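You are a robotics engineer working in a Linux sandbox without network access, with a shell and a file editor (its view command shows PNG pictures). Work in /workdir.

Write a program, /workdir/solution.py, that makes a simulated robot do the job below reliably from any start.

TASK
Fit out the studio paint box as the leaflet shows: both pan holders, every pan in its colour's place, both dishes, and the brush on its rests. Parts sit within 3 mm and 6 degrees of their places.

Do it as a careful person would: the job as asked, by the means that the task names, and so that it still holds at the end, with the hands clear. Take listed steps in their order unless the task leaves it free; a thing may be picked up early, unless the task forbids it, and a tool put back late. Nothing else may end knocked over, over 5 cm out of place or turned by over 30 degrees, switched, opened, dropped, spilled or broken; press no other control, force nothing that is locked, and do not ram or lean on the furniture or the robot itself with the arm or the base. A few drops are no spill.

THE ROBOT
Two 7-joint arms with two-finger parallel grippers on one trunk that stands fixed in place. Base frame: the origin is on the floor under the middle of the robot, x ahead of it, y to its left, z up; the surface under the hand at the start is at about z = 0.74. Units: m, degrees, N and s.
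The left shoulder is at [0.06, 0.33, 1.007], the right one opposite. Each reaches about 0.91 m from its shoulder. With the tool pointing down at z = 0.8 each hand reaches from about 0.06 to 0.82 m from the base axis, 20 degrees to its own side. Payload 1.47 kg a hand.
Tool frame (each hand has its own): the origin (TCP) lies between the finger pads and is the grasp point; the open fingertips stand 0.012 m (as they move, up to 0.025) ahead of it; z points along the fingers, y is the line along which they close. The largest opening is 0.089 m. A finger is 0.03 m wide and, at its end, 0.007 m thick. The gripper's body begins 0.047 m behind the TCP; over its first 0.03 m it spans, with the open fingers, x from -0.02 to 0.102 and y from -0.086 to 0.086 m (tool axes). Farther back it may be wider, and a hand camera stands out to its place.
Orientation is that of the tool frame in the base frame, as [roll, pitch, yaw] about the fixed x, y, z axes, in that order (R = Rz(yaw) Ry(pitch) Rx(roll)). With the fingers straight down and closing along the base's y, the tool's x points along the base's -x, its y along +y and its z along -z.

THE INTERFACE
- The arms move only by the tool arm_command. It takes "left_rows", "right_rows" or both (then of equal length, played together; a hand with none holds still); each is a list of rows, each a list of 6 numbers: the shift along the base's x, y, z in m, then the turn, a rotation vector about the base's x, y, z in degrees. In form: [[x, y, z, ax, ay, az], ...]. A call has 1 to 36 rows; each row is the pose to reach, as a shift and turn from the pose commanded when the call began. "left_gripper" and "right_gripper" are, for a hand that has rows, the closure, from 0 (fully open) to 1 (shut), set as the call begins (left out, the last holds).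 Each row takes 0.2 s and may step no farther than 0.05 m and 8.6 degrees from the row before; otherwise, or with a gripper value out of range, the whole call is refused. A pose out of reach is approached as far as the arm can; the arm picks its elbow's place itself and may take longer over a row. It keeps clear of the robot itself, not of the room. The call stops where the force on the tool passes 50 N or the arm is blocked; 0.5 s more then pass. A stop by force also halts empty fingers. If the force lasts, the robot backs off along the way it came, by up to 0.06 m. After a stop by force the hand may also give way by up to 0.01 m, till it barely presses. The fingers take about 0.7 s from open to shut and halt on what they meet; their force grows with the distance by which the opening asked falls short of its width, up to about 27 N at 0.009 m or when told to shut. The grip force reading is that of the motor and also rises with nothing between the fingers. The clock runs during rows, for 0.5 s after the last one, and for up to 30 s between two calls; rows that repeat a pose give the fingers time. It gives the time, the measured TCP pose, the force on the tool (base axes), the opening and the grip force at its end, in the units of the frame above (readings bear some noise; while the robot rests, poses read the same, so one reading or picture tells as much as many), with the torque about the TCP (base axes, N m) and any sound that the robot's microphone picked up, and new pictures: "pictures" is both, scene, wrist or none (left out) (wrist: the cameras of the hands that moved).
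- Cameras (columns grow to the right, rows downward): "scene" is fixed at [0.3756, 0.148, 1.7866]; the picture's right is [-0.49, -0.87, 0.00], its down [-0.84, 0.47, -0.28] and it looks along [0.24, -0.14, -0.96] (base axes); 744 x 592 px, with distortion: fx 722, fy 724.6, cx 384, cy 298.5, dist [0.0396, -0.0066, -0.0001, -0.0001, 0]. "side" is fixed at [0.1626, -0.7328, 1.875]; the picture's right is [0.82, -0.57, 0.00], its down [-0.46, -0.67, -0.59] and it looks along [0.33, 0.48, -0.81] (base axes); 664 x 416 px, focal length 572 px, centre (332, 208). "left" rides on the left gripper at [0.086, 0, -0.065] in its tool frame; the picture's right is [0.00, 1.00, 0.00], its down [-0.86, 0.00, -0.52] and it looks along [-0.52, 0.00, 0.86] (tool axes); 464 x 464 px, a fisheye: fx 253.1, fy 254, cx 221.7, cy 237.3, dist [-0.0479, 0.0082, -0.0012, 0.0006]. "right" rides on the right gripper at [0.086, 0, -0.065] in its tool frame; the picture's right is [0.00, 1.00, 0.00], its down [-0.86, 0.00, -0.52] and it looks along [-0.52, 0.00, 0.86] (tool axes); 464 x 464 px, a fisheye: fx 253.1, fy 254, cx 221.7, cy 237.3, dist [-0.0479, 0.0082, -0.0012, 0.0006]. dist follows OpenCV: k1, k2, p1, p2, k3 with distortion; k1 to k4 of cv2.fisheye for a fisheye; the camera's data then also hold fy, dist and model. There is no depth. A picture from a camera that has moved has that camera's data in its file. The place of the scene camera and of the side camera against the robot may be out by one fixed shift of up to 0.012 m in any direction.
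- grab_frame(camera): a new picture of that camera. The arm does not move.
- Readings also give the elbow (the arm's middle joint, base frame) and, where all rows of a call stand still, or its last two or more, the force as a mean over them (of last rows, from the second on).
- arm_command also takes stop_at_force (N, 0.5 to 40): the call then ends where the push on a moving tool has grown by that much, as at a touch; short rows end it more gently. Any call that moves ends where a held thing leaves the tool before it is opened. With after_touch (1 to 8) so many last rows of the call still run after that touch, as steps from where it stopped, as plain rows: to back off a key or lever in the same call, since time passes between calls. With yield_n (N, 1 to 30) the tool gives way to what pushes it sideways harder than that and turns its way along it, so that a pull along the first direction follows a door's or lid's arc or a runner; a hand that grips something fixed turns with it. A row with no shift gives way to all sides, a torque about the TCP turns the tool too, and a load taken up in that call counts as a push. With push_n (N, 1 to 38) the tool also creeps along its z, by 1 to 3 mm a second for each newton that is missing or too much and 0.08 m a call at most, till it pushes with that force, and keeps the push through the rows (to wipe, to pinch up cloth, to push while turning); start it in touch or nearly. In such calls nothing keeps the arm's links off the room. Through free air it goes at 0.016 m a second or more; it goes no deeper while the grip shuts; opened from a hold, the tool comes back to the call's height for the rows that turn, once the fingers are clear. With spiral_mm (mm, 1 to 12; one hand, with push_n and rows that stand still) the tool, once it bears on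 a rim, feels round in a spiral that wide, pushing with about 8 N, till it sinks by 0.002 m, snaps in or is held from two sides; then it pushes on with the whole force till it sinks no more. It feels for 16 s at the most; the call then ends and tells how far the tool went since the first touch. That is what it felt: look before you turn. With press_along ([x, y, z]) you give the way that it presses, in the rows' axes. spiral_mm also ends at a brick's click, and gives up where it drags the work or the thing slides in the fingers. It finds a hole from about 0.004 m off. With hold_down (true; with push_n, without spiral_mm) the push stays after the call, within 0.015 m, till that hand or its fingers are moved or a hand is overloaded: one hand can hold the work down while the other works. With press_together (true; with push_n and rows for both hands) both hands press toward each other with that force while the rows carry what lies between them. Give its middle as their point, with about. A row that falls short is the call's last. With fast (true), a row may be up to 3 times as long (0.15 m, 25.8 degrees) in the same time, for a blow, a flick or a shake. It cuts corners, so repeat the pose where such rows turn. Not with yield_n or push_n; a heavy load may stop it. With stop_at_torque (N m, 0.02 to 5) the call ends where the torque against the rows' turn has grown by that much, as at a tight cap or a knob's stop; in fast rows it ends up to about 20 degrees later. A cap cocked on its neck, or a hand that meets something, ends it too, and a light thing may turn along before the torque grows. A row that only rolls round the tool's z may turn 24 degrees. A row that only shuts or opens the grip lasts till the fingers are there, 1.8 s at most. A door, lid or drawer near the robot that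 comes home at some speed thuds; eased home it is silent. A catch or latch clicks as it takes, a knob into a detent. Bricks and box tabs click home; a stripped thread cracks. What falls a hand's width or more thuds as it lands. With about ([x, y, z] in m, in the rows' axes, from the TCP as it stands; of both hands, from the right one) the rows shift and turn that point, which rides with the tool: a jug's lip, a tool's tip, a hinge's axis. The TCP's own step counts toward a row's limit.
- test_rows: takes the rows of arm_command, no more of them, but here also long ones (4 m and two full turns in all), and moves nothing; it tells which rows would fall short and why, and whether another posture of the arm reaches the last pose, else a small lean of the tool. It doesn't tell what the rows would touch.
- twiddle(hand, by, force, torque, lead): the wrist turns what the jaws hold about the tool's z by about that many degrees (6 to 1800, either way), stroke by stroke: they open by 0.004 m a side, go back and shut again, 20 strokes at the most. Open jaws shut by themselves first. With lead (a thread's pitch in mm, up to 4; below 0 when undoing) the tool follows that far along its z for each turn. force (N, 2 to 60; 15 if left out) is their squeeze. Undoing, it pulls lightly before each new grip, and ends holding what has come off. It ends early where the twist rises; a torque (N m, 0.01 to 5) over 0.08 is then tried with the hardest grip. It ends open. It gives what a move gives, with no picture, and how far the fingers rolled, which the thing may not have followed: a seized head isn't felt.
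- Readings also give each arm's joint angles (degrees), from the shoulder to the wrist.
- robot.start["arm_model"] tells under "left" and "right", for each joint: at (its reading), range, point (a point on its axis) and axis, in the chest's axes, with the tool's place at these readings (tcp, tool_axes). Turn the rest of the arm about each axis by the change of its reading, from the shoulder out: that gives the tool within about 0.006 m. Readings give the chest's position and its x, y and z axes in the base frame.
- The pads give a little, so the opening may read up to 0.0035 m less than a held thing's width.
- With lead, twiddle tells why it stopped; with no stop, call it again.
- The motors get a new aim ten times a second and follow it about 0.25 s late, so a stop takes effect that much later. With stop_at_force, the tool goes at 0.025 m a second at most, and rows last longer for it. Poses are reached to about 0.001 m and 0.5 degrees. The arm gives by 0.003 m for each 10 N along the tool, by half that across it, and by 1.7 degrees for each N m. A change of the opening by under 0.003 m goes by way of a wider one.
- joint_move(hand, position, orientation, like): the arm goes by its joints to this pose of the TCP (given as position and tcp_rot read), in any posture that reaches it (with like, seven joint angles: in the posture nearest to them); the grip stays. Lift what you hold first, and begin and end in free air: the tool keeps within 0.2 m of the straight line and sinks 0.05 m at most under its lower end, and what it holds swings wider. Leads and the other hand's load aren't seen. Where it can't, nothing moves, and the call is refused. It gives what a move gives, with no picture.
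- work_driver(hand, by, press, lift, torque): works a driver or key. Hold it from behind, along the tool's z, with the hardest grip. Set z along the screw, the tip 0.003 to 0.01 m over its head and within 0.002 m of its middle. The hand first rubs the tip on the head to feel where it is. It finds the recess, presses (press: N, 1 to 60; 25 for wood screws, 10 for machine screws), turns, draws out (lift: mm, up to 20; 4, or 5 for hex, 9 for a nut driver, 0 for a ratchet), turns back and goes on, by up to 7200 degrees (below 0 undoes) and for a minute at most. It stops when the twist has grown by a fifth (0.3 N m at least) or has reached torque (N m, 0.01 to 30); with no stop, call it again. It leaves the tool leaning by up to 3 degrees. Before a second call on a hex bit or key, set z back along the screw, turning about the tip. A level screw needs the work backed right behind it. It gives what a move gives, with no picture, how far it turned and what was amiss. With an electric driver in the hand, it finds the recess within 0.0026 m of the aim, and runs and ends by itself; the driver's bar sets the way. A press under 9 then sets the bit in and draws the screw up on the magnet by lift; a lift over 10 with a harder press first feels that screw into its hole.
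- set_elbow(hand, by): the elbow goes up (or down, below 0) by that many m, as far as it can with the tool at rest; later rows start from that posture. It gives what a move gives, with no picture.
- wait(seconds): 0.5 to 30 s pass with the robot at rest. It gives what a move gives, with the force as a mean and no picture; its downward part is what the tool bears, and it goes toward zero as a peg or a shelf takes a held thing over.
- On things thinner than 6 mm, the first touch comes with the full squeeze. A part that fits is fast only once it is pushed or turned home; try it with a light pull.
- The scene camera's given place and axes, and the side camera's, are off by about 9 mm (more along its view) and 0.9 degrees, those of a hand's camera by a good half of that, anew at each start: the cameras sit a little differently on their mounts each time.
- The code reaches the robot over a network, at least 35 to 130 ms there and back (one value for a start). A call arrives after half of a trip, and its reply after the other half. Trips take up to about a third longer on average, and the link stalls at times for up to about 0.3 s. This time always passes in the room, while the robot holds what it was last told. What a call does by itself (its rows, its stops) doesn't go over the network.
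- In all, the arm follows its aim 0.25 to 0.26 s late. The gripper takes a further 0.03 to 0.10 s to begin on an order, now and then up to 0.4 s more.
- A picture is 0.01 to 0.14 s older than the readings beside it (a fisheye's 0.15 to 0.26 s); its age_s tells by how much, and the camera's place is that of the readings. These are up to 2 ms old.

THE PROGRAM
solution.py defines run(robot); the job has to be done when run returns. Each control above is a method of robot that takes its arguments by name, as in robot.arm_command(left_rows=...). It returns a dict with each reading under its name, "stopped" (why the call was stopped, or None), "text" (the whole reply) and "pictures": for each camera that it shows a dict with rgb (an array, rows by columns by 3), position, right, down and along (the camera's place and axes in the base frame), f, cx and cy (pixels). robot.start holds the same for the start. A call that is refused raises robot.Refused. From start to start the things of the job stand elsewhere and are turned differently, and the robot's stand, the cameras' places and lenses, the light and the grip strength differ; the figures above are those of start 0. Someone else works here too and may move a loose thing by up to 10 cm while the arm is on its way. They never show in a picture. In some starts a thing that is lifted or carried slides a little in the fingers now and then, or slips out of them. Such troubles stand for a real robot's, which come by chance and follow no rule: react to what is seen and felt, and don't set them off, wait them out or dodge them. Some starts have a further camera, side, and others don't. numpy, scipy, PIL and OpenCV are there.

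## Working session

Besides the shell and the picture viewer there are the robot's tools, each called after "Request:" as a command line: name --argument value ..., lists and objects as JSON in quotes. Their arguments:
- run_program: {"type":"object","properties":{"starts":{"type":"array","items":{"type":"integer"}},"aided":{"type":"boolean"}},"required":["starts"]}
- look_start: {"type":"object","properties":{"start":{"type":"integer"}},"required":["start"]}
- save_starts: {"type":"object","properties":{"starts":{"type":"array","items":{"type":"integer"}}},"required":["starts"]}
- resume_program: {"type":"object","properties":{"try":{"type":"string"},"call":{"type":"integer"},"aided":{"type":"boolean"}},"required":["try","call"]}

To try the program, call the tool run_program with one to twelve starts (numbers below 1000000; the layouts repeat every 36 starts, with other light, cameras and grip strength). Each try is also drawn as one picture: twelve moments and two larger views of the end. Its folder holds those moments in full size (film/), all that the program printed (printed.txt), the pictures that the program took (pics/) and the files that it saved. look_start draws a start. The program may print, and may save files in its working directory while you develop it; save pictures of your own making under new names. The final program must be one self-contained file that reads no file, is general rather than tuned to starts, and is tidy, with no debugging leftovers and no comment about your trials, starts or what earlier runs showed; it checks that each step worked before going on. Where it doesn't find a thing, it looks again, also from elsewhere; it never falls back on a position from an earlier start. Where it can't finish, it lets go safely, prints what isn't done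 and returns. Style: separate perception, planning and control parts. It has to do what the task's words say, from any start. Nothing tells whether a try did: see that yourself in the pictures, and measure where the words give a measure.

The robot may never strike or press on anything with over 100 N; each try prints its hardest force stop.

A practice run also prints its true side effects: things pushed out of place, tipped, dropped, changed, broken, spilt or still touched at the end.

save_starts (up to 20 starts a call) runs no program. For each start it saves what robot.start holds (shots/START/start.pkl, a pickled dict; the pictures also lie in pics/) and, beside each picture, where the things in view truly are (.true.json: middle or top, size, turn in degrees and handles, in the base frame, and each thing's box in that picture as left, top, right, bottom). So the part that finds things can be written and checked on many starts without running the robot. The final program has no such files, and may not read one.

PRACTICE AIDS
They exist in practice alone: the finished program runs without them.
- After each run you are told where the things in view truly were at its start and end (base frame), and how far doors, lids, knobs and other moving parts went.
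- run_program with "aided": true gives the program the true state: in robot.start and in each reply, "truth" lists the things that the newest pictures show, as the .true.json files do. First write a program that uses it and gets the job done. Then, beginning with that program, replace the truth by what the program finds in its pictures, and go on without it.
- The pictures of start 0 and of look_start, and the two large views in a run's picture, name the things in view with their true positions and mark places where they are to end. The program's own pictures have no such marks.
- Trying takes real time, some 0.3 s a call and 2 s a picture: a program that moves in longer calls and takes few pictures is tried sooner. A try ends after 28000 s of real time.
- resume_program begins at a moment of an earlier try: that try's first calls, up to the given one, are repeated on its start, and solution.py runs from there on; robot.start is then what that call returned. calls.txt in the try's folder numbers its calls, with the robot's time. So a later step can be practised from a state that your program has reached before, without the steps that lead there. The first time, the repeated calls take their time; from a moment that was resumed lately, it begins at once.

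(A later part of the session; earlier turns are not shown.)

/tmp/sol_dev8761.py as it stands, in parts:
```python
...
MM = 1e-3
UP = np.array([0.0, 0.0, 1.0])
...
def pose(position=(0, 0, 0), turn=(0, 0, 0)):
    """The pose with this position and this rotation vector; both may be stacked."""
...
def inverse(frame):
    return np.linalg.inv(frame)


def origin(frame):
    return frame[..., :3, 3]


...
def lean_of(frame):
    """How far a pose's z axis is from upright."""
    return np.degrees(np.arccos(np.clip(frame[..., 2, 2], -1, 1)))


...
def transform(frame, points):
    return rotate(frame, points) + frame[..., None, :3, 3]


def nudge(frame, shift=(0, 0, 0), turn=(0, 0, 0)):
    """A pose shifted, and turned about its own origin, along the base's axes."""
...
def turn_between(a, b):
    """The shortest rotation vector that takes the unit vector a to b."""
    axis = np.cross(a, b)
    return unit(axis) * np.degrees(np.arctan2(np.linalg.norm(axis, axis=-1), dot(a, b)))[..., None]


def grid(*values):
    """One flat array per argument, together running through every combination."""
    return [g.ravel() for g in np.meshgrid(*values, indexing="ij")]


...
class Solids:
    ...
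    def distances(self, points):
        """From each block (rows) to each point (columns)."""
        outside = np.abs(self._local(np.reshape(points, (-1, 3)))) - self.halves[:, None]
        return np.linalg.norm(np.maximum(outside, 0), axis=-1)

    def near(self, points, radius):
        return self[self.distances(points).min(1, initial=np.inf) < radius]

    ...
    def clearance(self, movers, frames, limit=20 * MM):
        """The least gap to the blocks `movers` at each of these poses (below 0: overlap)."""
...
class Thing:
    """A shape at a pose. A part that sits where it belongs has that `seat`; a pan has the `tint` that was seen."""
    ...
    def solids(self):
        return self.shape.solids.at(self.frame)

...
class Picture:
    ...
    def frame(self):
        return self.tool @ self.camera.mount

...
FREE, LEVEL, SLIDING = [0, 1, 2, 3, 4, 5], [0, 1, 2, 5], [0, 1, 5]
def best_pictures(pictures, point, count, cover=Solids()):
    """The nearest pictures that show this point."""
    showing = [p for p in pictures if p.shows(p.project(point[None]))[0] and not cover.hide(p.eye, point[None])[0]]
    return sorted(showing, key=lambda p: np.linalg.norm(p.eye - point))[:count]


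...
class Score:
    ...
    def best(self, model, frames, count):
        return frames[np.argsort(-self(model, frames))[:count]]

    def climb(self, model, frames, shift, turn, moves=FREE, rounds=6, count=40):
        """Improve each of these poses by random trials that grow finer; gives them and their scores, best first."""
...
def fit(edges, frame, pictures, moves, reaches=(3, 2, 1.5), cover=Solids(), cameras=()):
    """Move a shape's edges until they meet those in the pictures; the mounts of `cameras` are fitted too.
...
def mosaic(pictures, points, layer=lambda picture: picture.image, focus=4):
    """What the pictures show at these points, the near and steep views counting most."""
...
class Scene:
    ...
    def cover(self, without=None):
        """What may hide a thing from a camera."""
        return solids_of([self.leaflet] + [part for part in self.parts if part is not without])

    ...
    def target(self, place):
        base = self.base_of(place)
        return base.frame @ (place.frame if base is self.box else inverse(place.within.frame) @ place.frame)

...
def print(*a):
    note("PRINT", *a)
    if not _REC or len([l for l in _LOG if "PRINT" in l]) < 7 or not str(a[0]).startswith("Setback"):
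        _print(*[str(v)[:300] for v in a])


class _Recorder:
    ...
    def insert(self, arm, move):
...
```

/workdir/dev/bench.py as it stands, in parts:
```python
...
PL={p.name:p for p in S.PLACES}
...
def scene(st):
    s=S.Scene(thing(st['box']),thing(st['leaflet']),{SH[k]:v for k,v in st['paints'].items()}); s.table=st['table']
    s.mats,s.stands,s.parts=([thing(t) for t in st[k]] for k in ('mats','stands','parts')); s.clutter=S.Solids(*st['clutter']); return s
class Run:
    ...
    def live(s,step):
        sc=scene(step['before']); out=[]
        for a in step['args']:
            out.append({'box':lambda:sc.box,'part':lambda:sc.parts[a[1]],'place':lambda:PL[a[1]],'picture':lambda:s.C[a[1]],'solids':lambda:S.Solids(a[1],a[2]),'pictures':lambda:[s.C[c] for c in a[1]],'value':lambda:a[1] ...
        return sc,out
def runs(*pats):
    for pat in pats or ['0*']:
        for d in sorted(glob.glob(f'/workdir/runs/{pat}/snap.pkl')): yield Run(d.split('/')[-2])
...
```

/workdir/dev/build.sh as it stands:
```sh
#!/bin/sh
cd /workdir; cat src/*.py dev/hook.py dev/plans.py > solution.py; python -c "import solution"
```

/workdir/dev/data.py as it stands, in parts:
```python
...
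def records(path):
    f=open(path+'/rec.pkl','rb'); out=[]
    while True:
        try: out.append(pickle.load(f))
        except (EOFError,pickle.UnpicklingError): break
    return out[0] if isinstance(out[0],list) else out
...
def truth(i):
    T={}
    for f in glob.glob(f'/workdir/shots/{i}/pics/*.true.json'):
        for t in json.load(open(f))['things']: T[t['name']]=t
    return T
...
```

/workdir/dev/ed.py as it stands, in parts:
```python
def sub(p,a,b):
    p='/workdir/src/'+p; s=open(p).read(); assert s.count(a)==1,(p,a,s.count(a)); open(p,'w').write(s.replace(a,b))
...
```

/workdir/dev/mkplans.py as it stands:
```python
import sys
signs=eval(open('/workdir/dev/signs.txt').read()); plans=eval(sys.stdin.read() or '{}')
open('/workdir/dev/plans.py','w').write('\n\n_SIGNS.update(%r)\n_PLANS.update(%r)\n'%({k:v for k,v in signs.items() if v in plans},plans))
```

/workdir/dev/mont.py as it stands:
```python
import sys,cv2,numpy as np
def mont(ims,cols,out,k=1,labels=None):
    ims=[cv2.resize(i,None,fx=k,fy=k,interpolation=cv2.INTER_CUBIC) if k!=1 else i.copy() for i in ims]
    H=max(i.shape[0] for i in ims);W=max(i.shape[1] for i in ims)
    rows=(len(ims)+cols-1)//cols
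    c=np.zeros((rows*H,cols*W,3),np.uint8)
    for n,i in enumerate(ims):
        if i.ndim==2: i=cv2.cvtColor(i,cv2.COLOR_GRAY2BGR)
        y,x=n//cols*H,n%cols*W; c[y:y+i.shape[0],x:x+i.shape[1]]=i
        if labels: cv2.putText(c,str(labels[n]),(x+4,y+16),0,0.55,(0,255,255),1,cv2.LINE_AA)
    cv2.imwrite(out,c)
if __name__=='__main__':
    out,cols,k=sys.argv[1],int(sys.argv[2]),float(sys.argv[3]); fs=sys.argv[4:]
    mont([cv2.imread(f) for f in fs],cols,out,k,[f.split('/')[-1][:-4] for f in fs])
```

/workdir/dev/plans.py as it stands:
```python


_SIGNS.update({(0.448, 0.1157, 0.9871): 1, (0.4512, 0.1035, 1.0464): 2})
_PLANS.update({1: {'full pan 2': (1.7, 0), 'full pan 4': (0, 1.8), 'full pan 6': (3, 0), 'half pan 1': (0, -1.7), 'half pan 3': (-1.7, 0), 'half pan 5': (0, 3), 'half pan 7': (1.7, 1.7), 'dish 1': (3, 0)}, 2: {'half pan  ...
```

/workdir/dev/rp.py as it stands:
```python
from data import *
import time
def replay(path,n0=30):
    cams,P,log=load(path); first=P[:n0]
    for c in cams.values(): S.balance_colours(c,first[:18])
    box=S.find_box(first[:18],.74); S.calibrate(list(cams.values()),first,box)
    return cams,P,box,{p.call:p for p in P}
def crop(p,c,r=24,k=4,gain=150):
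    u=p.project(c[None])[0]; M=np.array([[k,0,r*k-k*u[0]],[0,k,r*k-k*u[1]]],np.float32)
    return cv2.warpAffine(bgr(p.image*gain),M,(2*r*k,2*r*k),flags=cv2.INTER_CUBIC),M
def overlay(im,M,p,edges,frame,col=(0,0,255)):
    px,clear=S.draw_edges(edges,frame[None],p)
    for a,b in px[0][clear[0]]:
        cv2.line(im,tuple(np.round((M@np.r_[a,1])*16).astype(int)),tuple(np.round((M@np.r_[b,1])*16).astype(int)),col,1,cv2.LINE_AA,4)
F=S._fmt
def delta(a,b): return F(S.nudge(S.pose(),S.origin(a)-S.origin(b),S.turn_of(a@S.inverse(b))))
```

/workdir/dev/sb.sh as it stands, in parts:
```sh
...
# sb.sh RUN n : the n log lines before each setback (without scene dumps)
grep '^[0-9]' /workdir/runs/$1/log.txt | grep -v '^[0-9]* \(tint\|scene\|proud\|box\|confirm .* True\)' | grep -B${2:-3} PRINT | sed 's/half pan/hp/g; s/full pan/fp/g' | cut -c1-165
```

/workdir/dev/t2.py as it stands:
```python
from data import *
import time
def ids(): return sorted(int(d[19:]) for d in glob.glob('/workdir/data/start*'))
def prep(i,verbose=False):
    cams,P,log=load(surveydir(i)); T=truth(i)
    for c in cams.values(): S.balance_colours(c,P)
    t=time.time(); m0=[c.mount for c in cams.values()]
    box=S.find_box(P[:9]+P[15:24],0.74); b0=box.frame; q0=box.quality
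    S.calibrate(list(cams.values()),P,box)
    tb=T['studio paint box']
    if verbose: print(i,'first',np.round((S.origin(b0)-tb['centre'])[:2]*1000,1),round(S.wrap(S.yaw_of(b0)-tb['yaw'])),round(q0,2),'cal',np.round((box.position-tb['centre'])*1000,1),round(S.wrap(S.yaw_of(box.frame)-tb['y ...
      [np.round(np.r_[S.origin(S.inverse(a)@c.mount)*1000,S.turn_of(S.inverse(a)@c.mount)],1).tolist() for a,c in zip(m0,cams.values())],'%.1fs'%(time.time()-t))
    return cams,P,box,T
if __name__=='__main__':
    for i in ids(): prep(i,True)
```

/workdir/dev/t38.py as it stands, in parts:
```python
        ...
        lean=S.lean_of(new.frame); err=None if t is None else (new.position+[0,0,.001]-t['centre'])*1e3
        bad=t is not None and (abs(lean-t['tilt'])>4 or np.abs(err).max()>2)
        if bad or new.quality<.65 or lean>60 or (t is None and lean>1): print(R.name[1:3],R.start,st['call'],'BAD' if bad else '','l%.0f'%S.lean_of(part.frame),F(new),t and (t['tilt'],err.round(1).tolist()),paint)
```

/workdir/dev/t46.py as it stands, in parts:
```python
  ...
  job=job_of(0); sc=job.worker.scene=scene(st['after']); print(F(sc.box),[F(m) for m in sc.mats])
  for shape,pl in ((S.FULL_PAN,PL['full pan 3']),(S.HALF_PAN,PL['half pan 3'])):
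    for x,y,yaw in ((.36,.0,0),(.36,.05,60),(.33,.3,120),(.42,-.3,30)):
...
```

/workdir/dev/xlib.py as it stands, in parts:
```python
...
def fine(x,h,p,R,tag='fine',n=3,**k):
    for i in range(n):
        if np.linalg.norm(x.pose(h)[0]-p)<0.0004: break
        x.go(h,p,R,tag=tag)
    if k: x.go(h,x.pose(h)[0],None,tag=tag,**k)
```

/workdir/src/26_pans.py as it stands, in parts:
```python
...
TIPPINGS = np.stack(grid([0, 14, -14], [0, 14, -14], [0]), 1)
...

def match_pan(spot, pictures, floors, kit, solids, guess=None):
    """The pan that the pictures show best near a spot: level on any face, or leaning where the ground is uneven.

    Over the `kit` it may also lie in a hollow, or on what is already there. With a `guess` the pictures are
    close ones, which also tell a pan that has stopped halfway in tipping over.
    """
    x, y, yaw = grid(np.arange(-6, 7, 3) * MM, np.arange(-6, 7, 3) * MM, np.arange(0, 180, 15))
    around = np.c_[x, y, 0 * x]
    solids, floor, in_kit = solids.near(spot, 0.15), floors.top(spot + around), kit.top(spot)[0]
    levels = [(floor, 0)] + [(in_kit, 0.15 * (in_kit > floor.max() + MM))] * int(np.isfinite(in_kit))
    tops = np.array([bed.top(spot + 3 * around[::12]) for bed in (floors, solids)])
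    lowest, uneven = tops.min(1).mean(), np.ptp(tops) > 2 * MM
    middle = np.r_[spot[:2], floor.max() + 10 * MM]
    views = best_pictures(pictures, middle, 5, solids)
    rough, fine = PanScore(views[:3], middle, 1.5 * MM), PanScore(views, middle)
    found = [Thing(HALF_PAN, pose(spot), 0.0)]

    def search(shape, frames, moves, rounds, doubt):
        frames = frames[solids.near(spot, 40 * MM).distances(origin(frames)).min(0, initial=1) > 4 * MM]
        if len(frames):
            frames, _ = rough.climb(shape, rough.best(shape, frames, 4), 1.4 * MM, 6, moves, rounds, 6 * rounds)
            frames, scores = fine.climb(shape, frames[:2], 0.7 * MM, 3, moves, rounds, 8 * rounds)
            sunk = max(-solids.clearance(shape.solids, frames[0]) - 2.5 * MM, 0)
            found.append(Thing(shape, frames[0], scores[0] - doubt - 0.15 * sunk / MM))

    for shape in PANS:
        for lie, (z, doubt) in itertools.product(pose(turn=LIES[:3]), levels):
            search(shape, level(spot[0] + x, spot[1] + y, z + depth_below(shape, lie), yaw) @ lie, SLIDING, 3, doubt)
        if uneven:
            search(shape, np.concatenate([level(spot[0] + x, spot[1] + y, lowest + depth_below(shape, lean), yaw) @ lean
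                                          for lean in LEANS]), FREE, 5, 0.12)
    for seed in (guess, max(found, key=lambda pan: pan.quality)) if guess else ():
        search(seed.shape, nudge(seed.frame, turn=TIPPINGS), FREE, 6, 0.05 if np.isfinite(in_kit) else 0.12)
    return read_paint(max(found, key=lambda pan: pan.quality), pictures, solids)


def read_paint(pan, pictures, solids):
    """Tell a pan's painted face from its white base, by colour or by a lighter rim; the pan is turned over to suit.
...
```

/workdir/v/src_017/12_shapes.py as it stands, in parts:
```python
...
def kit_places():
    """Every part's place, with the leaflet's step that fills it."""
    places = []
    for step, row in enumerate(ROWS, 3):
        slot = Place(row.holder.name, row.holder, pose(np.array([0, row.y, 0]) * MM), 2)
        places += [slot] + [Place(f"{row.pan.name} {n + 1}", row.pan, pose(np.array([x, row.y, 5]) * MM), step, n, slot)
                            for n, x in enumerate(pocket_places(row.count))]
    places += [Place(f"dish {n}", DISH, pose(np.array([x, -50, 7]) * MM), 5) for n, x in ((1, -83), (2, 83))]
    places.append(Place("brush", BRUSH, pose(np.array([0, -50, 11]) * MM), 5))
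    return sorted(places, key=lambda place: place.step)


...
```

View /workdir/v/a.png

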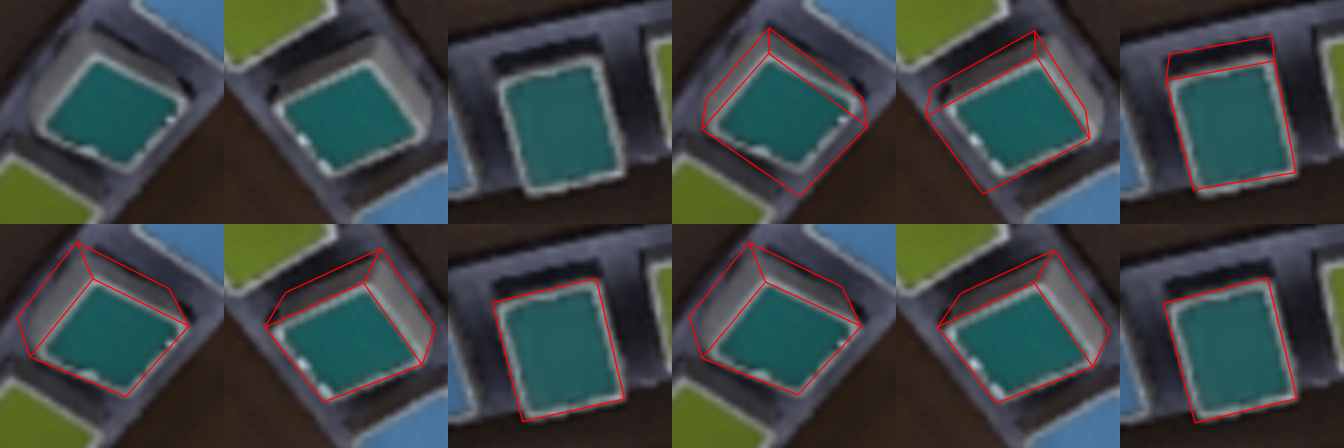

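```bash
cd /workdir/dev; python - <<'E'
from ed import *
sub('26_pans.py','''    def search(shape, frames, moves, rounds, doubt):
        frames = frames[solids.near(spot, 40 * MM).distances(origin(frames)).min(0, initial=1) > 4 * MM]
        if len(frames):
            frames, _ = rough.climb(shape, rough.best(shape, frames, 4), 1.4 * MM, 6, moves, rounds, 6 * rounds)
            frames, scores = fine.climb(shape, frames[:2], 0.7 * MM, 3, moves, rounds, 8 * rounds)
            sunk = max(-solids.clearance(shape.solids, frames[0]) - 2.5 * MM, 0)
            found.append(Thing(shape, frames[0], scores[0] - doubt - 0.15 * sunk / MM))
''','''    def search(shape, frames, moves, rounds, doubt):
        frames = frames[solids.near(spot, 40 * MM).distances(origin(frames)).min(0, initial=1) > 4 * MM]
        if len(frames):
            frames, _ = rough.climb(shape, rough.best(shape, frames, 4), 1.4 * MM, 6, moves, rounds, 6 * rounds)
            frames, scores = fine.climb(shape, frames[:2], 0.7 * MM, 3, moves, rounds, 8 * rounds)
            sunk = max(-solids.clearance(shape.solids, frames[0]) - 2.5 * MM, 0)
            found.append(Thing(shape, levelled(frames[0]), scores[0] - doubt - 0.15 * sunk / MM))
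''')
sub('26_pans.py','''        search(seed.shape, nudge(seed.frame, turn=TIPPINGS), FREE, 6, 0.05 if np.isfinite(in_kit) else 0.12)
''','''        for frames in np.array_split(nudge(seed.frame, turn=TIPPINGS), 3):
            search(seed.shape, frames, FREE, 6, 0 if np.isfinite(in_kit) else 0.12)
''')
sub('26_pans.py','''def match_pan(''','''def levelled(frame):
    """The same pose, but lying flat on a face if it very nearly does."""
    axis = frame[:3, np.abs(frame[2, :3]).argmax()]
    turn = turn_between(axis * np.sign(axis[2]), UP)
    return nudge(frame, turn=turn) if np.linalg.norm(turn) < 7 else frame


def match_pan(''')
s=open('t38.py').read()
s=s.replace("        bad=t is not None","""        if t is not None and 0<t['tilt']<60 or t is not None and '-a' in os.environ.get('A',''):
            pf,share=S.fit(new.shape.edges,new.frame,pics,S.FREE,(2.5,1.5),sc.cover(new)); paint=['pol l%.0f'%S.lean_of(pf),((S.origin(pf)+[0,0,.001]-t['centre'])*1e3).round(1).tolist(),round(share,2)]
        bad=t is not None""").replace("if bad or new.quality<.65 or lean>60 or (t is None and lean>1)","if bad or new.quality<.5 or 1<lean<60 or 'pol' in str(paint)")
open('t38.py','w').write(s)
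E
python t38.py '017_start1' '017_start2*' '017_start3*'  > /tmp/a.txt & python t38.py '017_start1?' '017_start[67]' > /tmp/b.txt; wait; cat /tmp/a.txt /tmp/b.txt | sed 's/half pan/hp/;s/full pan/fp/'
```

```text
17 1 123  l0 <fp 463.1,-19.2,767.2 y-4 l11 q0.75> (9, [1.1, 0.8, 1.2]) ['pol l9', [0.1, 0.4, 0.2], np.float64(0.79)]
17 1 191  l20 <fp 512.3,-14.9,765.3 y176 l14 q0.88> (14, [0.3, 0.1, 1.3]) ['pol l15', [-0.4, 0.2, 0.1], np.float64(0.79)]
17 1 280  l0 <fp 405.3,-8.8,765.4 y-3 l14 q0.92> (14, [0.3, 0.2, 1.4]) ['pol l15', [-0.7, 0.3, 0.2], np.float64(0.77)]
17 1 339  l0 <hp 498.2,36.7,765.1 y-4 l21 q0.85> (20, [0.2, -0.3, 1.1]) ['pol l20', [0.3, -0.3, 1.1], np.float64(1.0)]
1 486 GONE <hp 460.0,-119.8,749.5 y176 l120 q1.05> None
17 1 606  l0 <hp 450.0,38.1,764.4 y177 l19 q0.74> (15, [-0.0, 0.1, 0.4]) ['pol l17', [-0.4, 0.0, 0.7], np.float64(0.73)]
17 2 274  l53 <hp 597.0,-98.8,767.6 y-1 l53 q0.87> (52, [-0.0, 0.2, 0.6]) ['pol l52', [-0.3, -0.6, 0.9], np.float64(1.0)]
17 22 188  l17 <fp 573.4,65.2,769.0 y-4 l19 q0.85> (18, [-0.6, -0.8, 1.0]) ['pol l19', [-0.3, -0.4, 1.1], np.float64(1.0)]
17 22 376 BAD l43 <hp 765.2,-235.2,748.8 y80 l42 q0.79> (36, [0.2, -0.2, 0.8]) ['pol l35', [-0.0, -0.0, 1.7], np.float64(0.93)]
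17 22 432  l43 <hp 690.7,-140.7,751.1 y136 l42 q0.69> None ['0.02 1.43']
17 24 113  l35 <fp 616.0,42.3,751.7 y169 l32 q0.75> (30, [0.0, 0.3, 0.7]) ['pol l31', [-0.4, 0.5, 0.6], np.float64(0.96)]
17 34 244  l31 <fp 568.6,82.9,750.5 y113 l29 q0.73> (26, [-0.4, -0.1, 0.5]) ['pol l26', [-0.3, 0.3, 0.8], np.float64(0.88)]
17 34 393  l43 <hp 686.3,-482.8,750.7 y39 l43 q0.75> None ['0.09 3.58']
17 10 146 BAD l48 <fp 525.4,286.6,748.6 y119 l42 q0.80> (37, [0.4, -0.4, 0.6]) ['pol l38', [0.6, -0.5, 0.7], np.float64(1.0)]
17 11 168 BAD l25 <fp 733.2,82.5,750.6 y139 l21 q0.80> (20, [0.2, 0.5, 2.6]) ['pol l21', [0.2, 0.4, 2.3], np.float64(1.0)]
17 11 201 BAD l38 <fp 650.0,92.9,753.1 y6 l36 q0.86> (32, [-0.0, -0.1, 2.1]) ['pol l34', [-0.2, 0.1, 1.7], np.float64(1.0)]
17 7 131 BAD l27 <fp 728.8,437.8,750.3 y44 l26 q0.82> (21, [-0.2, -0.2, 1.3]) ['pol l22', [-0.2, -0.2, 1.0], np.float64(0.96)]
```

```bash
cd /workdir/dev; python - <<'E'
from ed import *
sub('26_pans.py','''    return read_paint(max(found, key=lambda pan: pan.quality), pictures, solids)
''','''    pan = read_paint(max(found, key=lambda pan: pan.quality), pictures, solids)
    if guess and 1 < lean_of(pan.frame) < 60:
        by_paint, share = fit(pan.shape.edges, pan.frame, views, FREE, (2.5, 1.5), solids)
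        pan.frame = levelled(by_paint) if share > 0.6 else pan.frame
    return pan
''')
sub('26_pans.py','''    x, y, yaw = grid(np.arange(-6, 7, 3) * MM, np.arange(-6, 7, 3) * MM, np.arange(0, 180, 15))
''','''    shifts = (np.arange(-9, 10, 3) if guess else np.arange(-6, 7, 3)) * MM
    x, y, yaw = grid(shifts, shifts, np.arange(0, 180, 15))
''')
E
grep -H "confirm brush" ../runs/017*/log.txt | sed 's/.*_start//; s/\/log.txt//' ; cat > t52.py <<'E'
from bench import *
for R in runs('017*'):
    for st in R.steps:
        if st['kind']=='match_again':
            sc=scene(st['after']); p=sc.parts[-1]
            if p.shape in (S.BRUSH,S.DISH) and p.inspected:
                T=[t for c in range(st['call']-2,st['call']+1) for t in (R.log[c][2].get('truth') or []) if p.shape.name in t['name'] and np.linalg.norm(np.array(t['centre'])-p.position)<.018 and 'rest' not in t['name']]
                if T: t=T[-1]; print(R.start,F(p),t['name'],t['size'],t['yaw'],t['tilt'],(S.transform(S.inverse(p.frame if p.shape is S.BRUSH else S.pose(p.position)),np.array([t['centre']]))[0]*1e3).round(1))
E
python t52.py
```

```text
1:590 confirm brush True 1 [1.6 -0.4 0.0|0.0 0.0 0.1] 0.52
1:603 confirm brush True 5 [0.5 -0.2 0.0|0.0 0.0 0.1] 0.65
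1:649 confirm brush True 5 [0.1 0.2 0.0|0.0 0.0 0.2] 0.55
1:673 confirm brush True 5 [0.5 0.0 0.0|0.0 0.0 0.2] 0.77
10:340 confirm brush True 1 [1.7 -0.2 0.0|0.0 0.0 0.1] 0.57
10:354 confirm brush True 5 [0.6 -0.1 0.0|0.0 0.0 0.0] 0.73
11:466 confirm brush True 1 [1.1 0.3 0.0|0.0 0.0 0.1] 0.65
11:480 confirm brush True 5 [1.0 0.3 0.0|0.0 0.0 0.0] 0.70
22:494 confirm brush True 1 [-1.8 0.2 0.0|0.0 0.0 -0.4] 0.70
22:509 confirm brush True 5 [-1.0 0.4 0.0|0.0 0.0 -0.2] 0.68
24:274 confirm brush True 1 [1.2 0.2 0.0|0.0 0.0 0.1] 0.65
24:289 confirm brush True 5 [0.3 0.4 0.0|0.0 0.0 0.2] 0.72
29:301 confirm brush True 1 [0.7 0.3 0.0|0.0 0.0 0.0] 0.83
29:315 confirm brush True 5 [0.2 0.3 0.0|0.0 0.0 0.1] 0.80
34:445 confirm brush True 1 [1.9 0.1 0.0|0.0 0.0 0.1] 0.61
34:458 confirm brush True 5 [0.0 0.4 0.0|0.0 0.0 -0.1] 0.71
6:317 confirm brush True 1 [1.2 0.7 0.0|0.0 0.0 0.3] 0.65
6:332 confirm brush True 5 [-0.6 0.2 0.0|0.0 0.0 0.1] 0.76
7:305 confirm brush True 1 [1.8 0.2 0.0|0.0 0.0 -0.1] 0.61
7:319 confirm brush True 5 [-0.6 0.4 0.0|0.0 0.0 -0.0] 0.74
```

```bash
cd /workdir/dev; python - <<'E'
from data import *
log=records('/workdir/runs/017_start24')
names=set()
for n,(a,b,c) in enumerate(log):
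    for t in c.get('truth') or []:
        if t['name'] not in names and ' pan' not in t['name']: names.add(t['name']); print(n,t)
print([ (n,len(c.get('truth') or [])) for n,(a,b,c) in enumerate(log) if c.get('pictures')][-30:])
for i in range(36):
    T=truth(i); print(i,[(k,v['centre'],v['size'],v['yaw']) for k,v in T.items() if 'brush' in k]) if any('brush' in k for k in T) else 0
E
```

```text
0 {'name': 'studio paint box', 'centre': [0.449, -0.081, 0.755], 'size': [0.232, 0.168, 0.03], 'yaw': -174.0, 'tilt': 0, 'foot_top_z': [0.74, 0.77]}
[(242, 16), (243, 16), (244, 16), (245, 16), (248, 16), (252, 16), (253, 16), (254, 16), (255, 16), (256, 16), (259, 16), (263, 16), (264, 16), (265, 16), (266, 16), (267, 16), (270, 16), (274, 16), (275, 16), (276, 16), (277, 16), (278, 16), (280, 16), (282, 16), (284, 16), (285, 16), (286, 16), (287, 16), (288, 16), (289, 16)]
```

```bash
cd /workdir; ls runs/017_start24 runs/017_start24/film | head -40; python -c "
from PIL import Image
im=Image.open('runs/017_start24/film.png'); print(im.size)"
```

```text
runs/017_start24:
calls.txt
film
film.png
log.txt
pics
printed.txt
rec.pkl
snap.pkl
solution.py

runs/017_start24/film:
00_0s.png
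01_25s.png
02_51s.png
03_108s.png
04_138s.png
05_177s.png
06_227s.png
07_291s.png
08_365s.png
09_516s.png
10_641s.png
11_776s.png
(1280, 1000)
```

View /workdir/runs/017_start24/film.png

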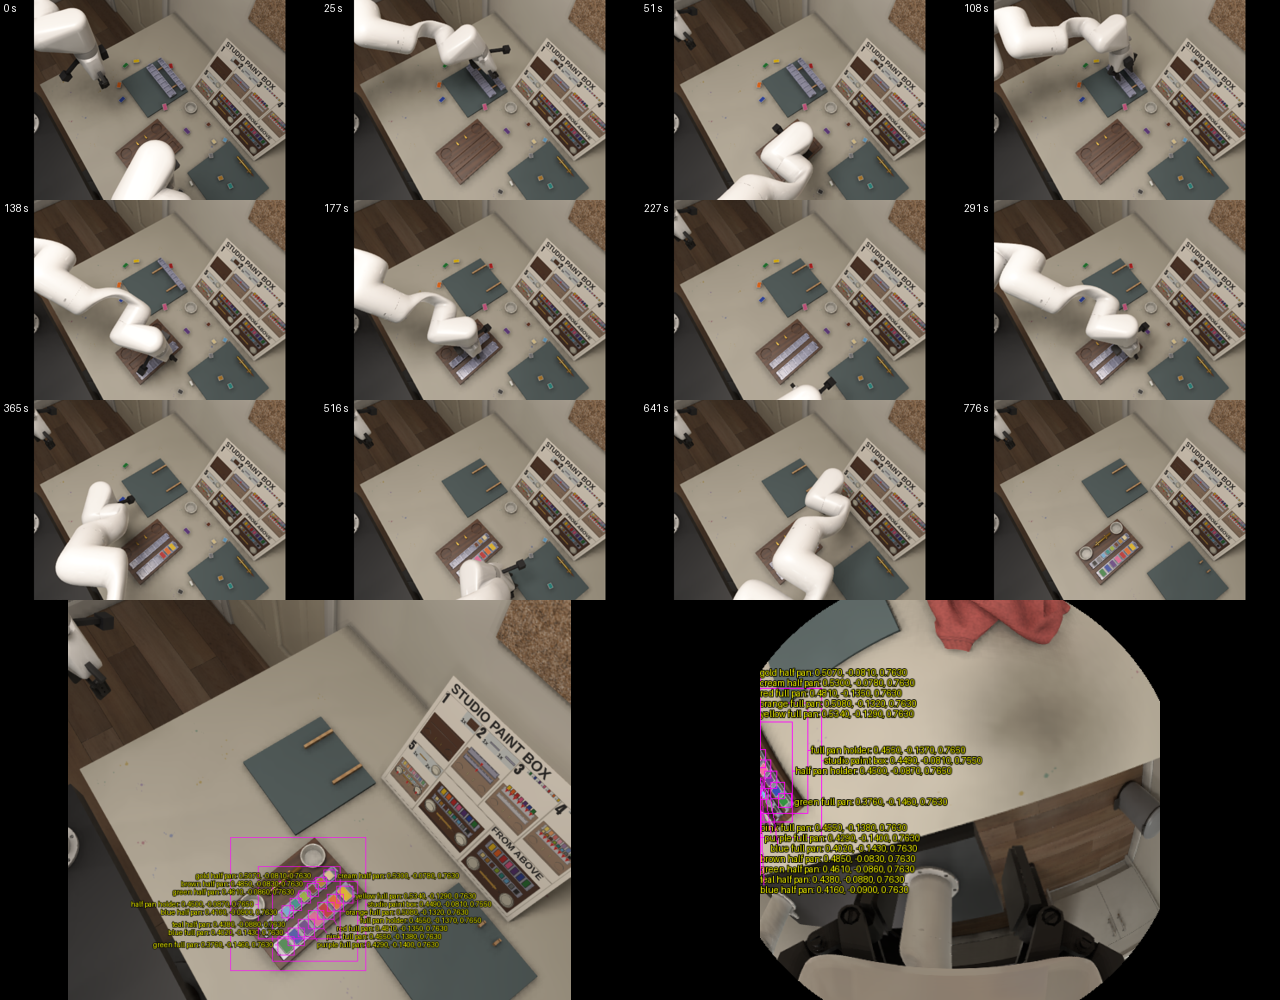

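```bash
cd /workdir/dev; cat > t52.py <<'E'
from bench import *
ims=[]
def top(pics,frame,z):
    u,v=np.meshgrid(np.arange(-60,60,.2),np.arange(14,-14,-.2)); pts=S.transform(frame,np.c_[u.ravel(),v.ravel(),0*u.ravel()+z]*1e-3).reshape(u.shape+(3,))
    im=bgr(S.mosaic(pics,pts)*200)
    for x in (-48,-25,-19,19,25,50.5): cv2.line(im,(int((x+60)/.2),0),(int((x+60)/.2),22),(0,0,255),1); cv2.line(im,(int((x+60)/.2),118),(int((x+60)/.2),140),(0,0,255),1)
    return im
for R in runs('017_start24','017_start7','017_start11','017_start22','017_start6'):
    st=[s for s in R.steps if s['kind']=='match_again' and s['after']['parts'][-1][0]=='brush'][0]
    sc=scene(st['after']); _,(part,pics)=R.live(st); ims.append(top(pics,sc.parts[-1].frame,.7))
    st=[s for s in R.steps if s['kind']=='check_kit'][-1]; sc=scene(st['after']); _,a=R.live(st)
    t=sc.target(PL['brush']); ims.append(top(S.best_pictures(a[0],S.origin(t),8),t,.7))
mont(ims,2,'/workdir/v/a.png')
E
python t52.py
```

```text
(no output)
```

View /workdir/v/a.png

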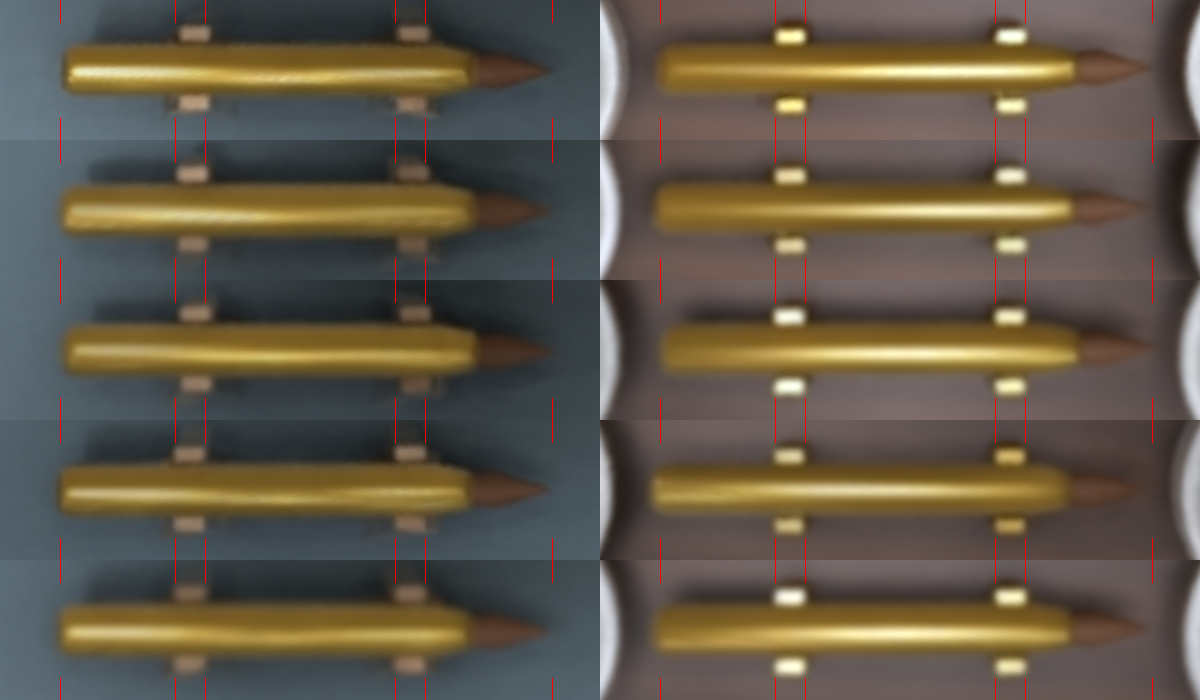

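```bash
cd /workdir; python - <<'E'
import sys; sys.path.insert(0,'dev')
from ed import *
sub('12_shapes.py','pose(np.array([0, -50, 11]) * MM)','pose(np.array([0.6, -50, 11]) * MM)')
E
echo '{}' | python dev/mkplans.py; sh dev/build.sh; cp -r src v/src_018; cp dev/plans.py v/src_018/99_plans.txt; python -c "import solution"; cd dev; python t16.py 12 | cut -c1-170
```

```text
Traceback (most recent call last):
  File "/workdir/dev/t16.py", line 12, in <module>
    job=job_of(i); t=time.process_time(); job.worker.scene,P=scene_of(i); sc=job.scene; t1=time.process_time()
                                                             ~~~~~~~~^^^
  File "/workdir/dev/t16.py", line 4, in scene_of
    cams,P,box,T=prep(i); L=S.find_leaflet(P,box.position[2]-.018)
                 ~~~~^^^
  File "/workdir/dev/t2.py", line 5, in prep
    cams,P,log=load(surveydir(i)); T=truth(i)
                    ~~~~~~~~~^^^
  File "/workdir/dev/data.py", line 30, in surveydir
    def surveydir(i): return sorted(glob.glob(f'/workdir/data/start{i}'))[-1]
                             ~~~~~~~~~~~~~~~~~~~~~~~~~~~~~~~~~~~~~~~~~~~~^^^^
IndexError: list index out of range
```

```bash
cd /workdir/dev; python t16.py 3 | cut -c1-170
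```

```text
## 3 missing [] extra [] 23s
   full pan 1 left <full pan 623.2,368.0,753.2 y156 l0 q0.85> -> full pan 1 w30/44 lean0 cost0.10 tip[0. 0. 0.] 1.6s
   full pan 2 left <full pan 610.1,132.2,748.7 y-87 l90 q0.61> -> aside[400.0 0.0 751.3|23.5 -23.5 87.8] w30/44 lean30 cost2.87 tip[9.  0.  1.5] 3.2s
   half pan 3 right <half pan 745.3,-25.5,744.2 y117 l0 q0.98> -> aside[400.0 0.0 747.7|11.8 11.8 89.5] w16/30 lean12 cost0.42 tip[0. 0. 0.] 0.5s
   half pan 4 right <half pan 834.9,-308.6,744.2 y67 l0 q0.72> -> aside[400.0 0.0 747.7|11.8 11.8 89.5] w16/30 lean18 cost0.71 tip[ 3.  -0.   1.5] 0.4s
```

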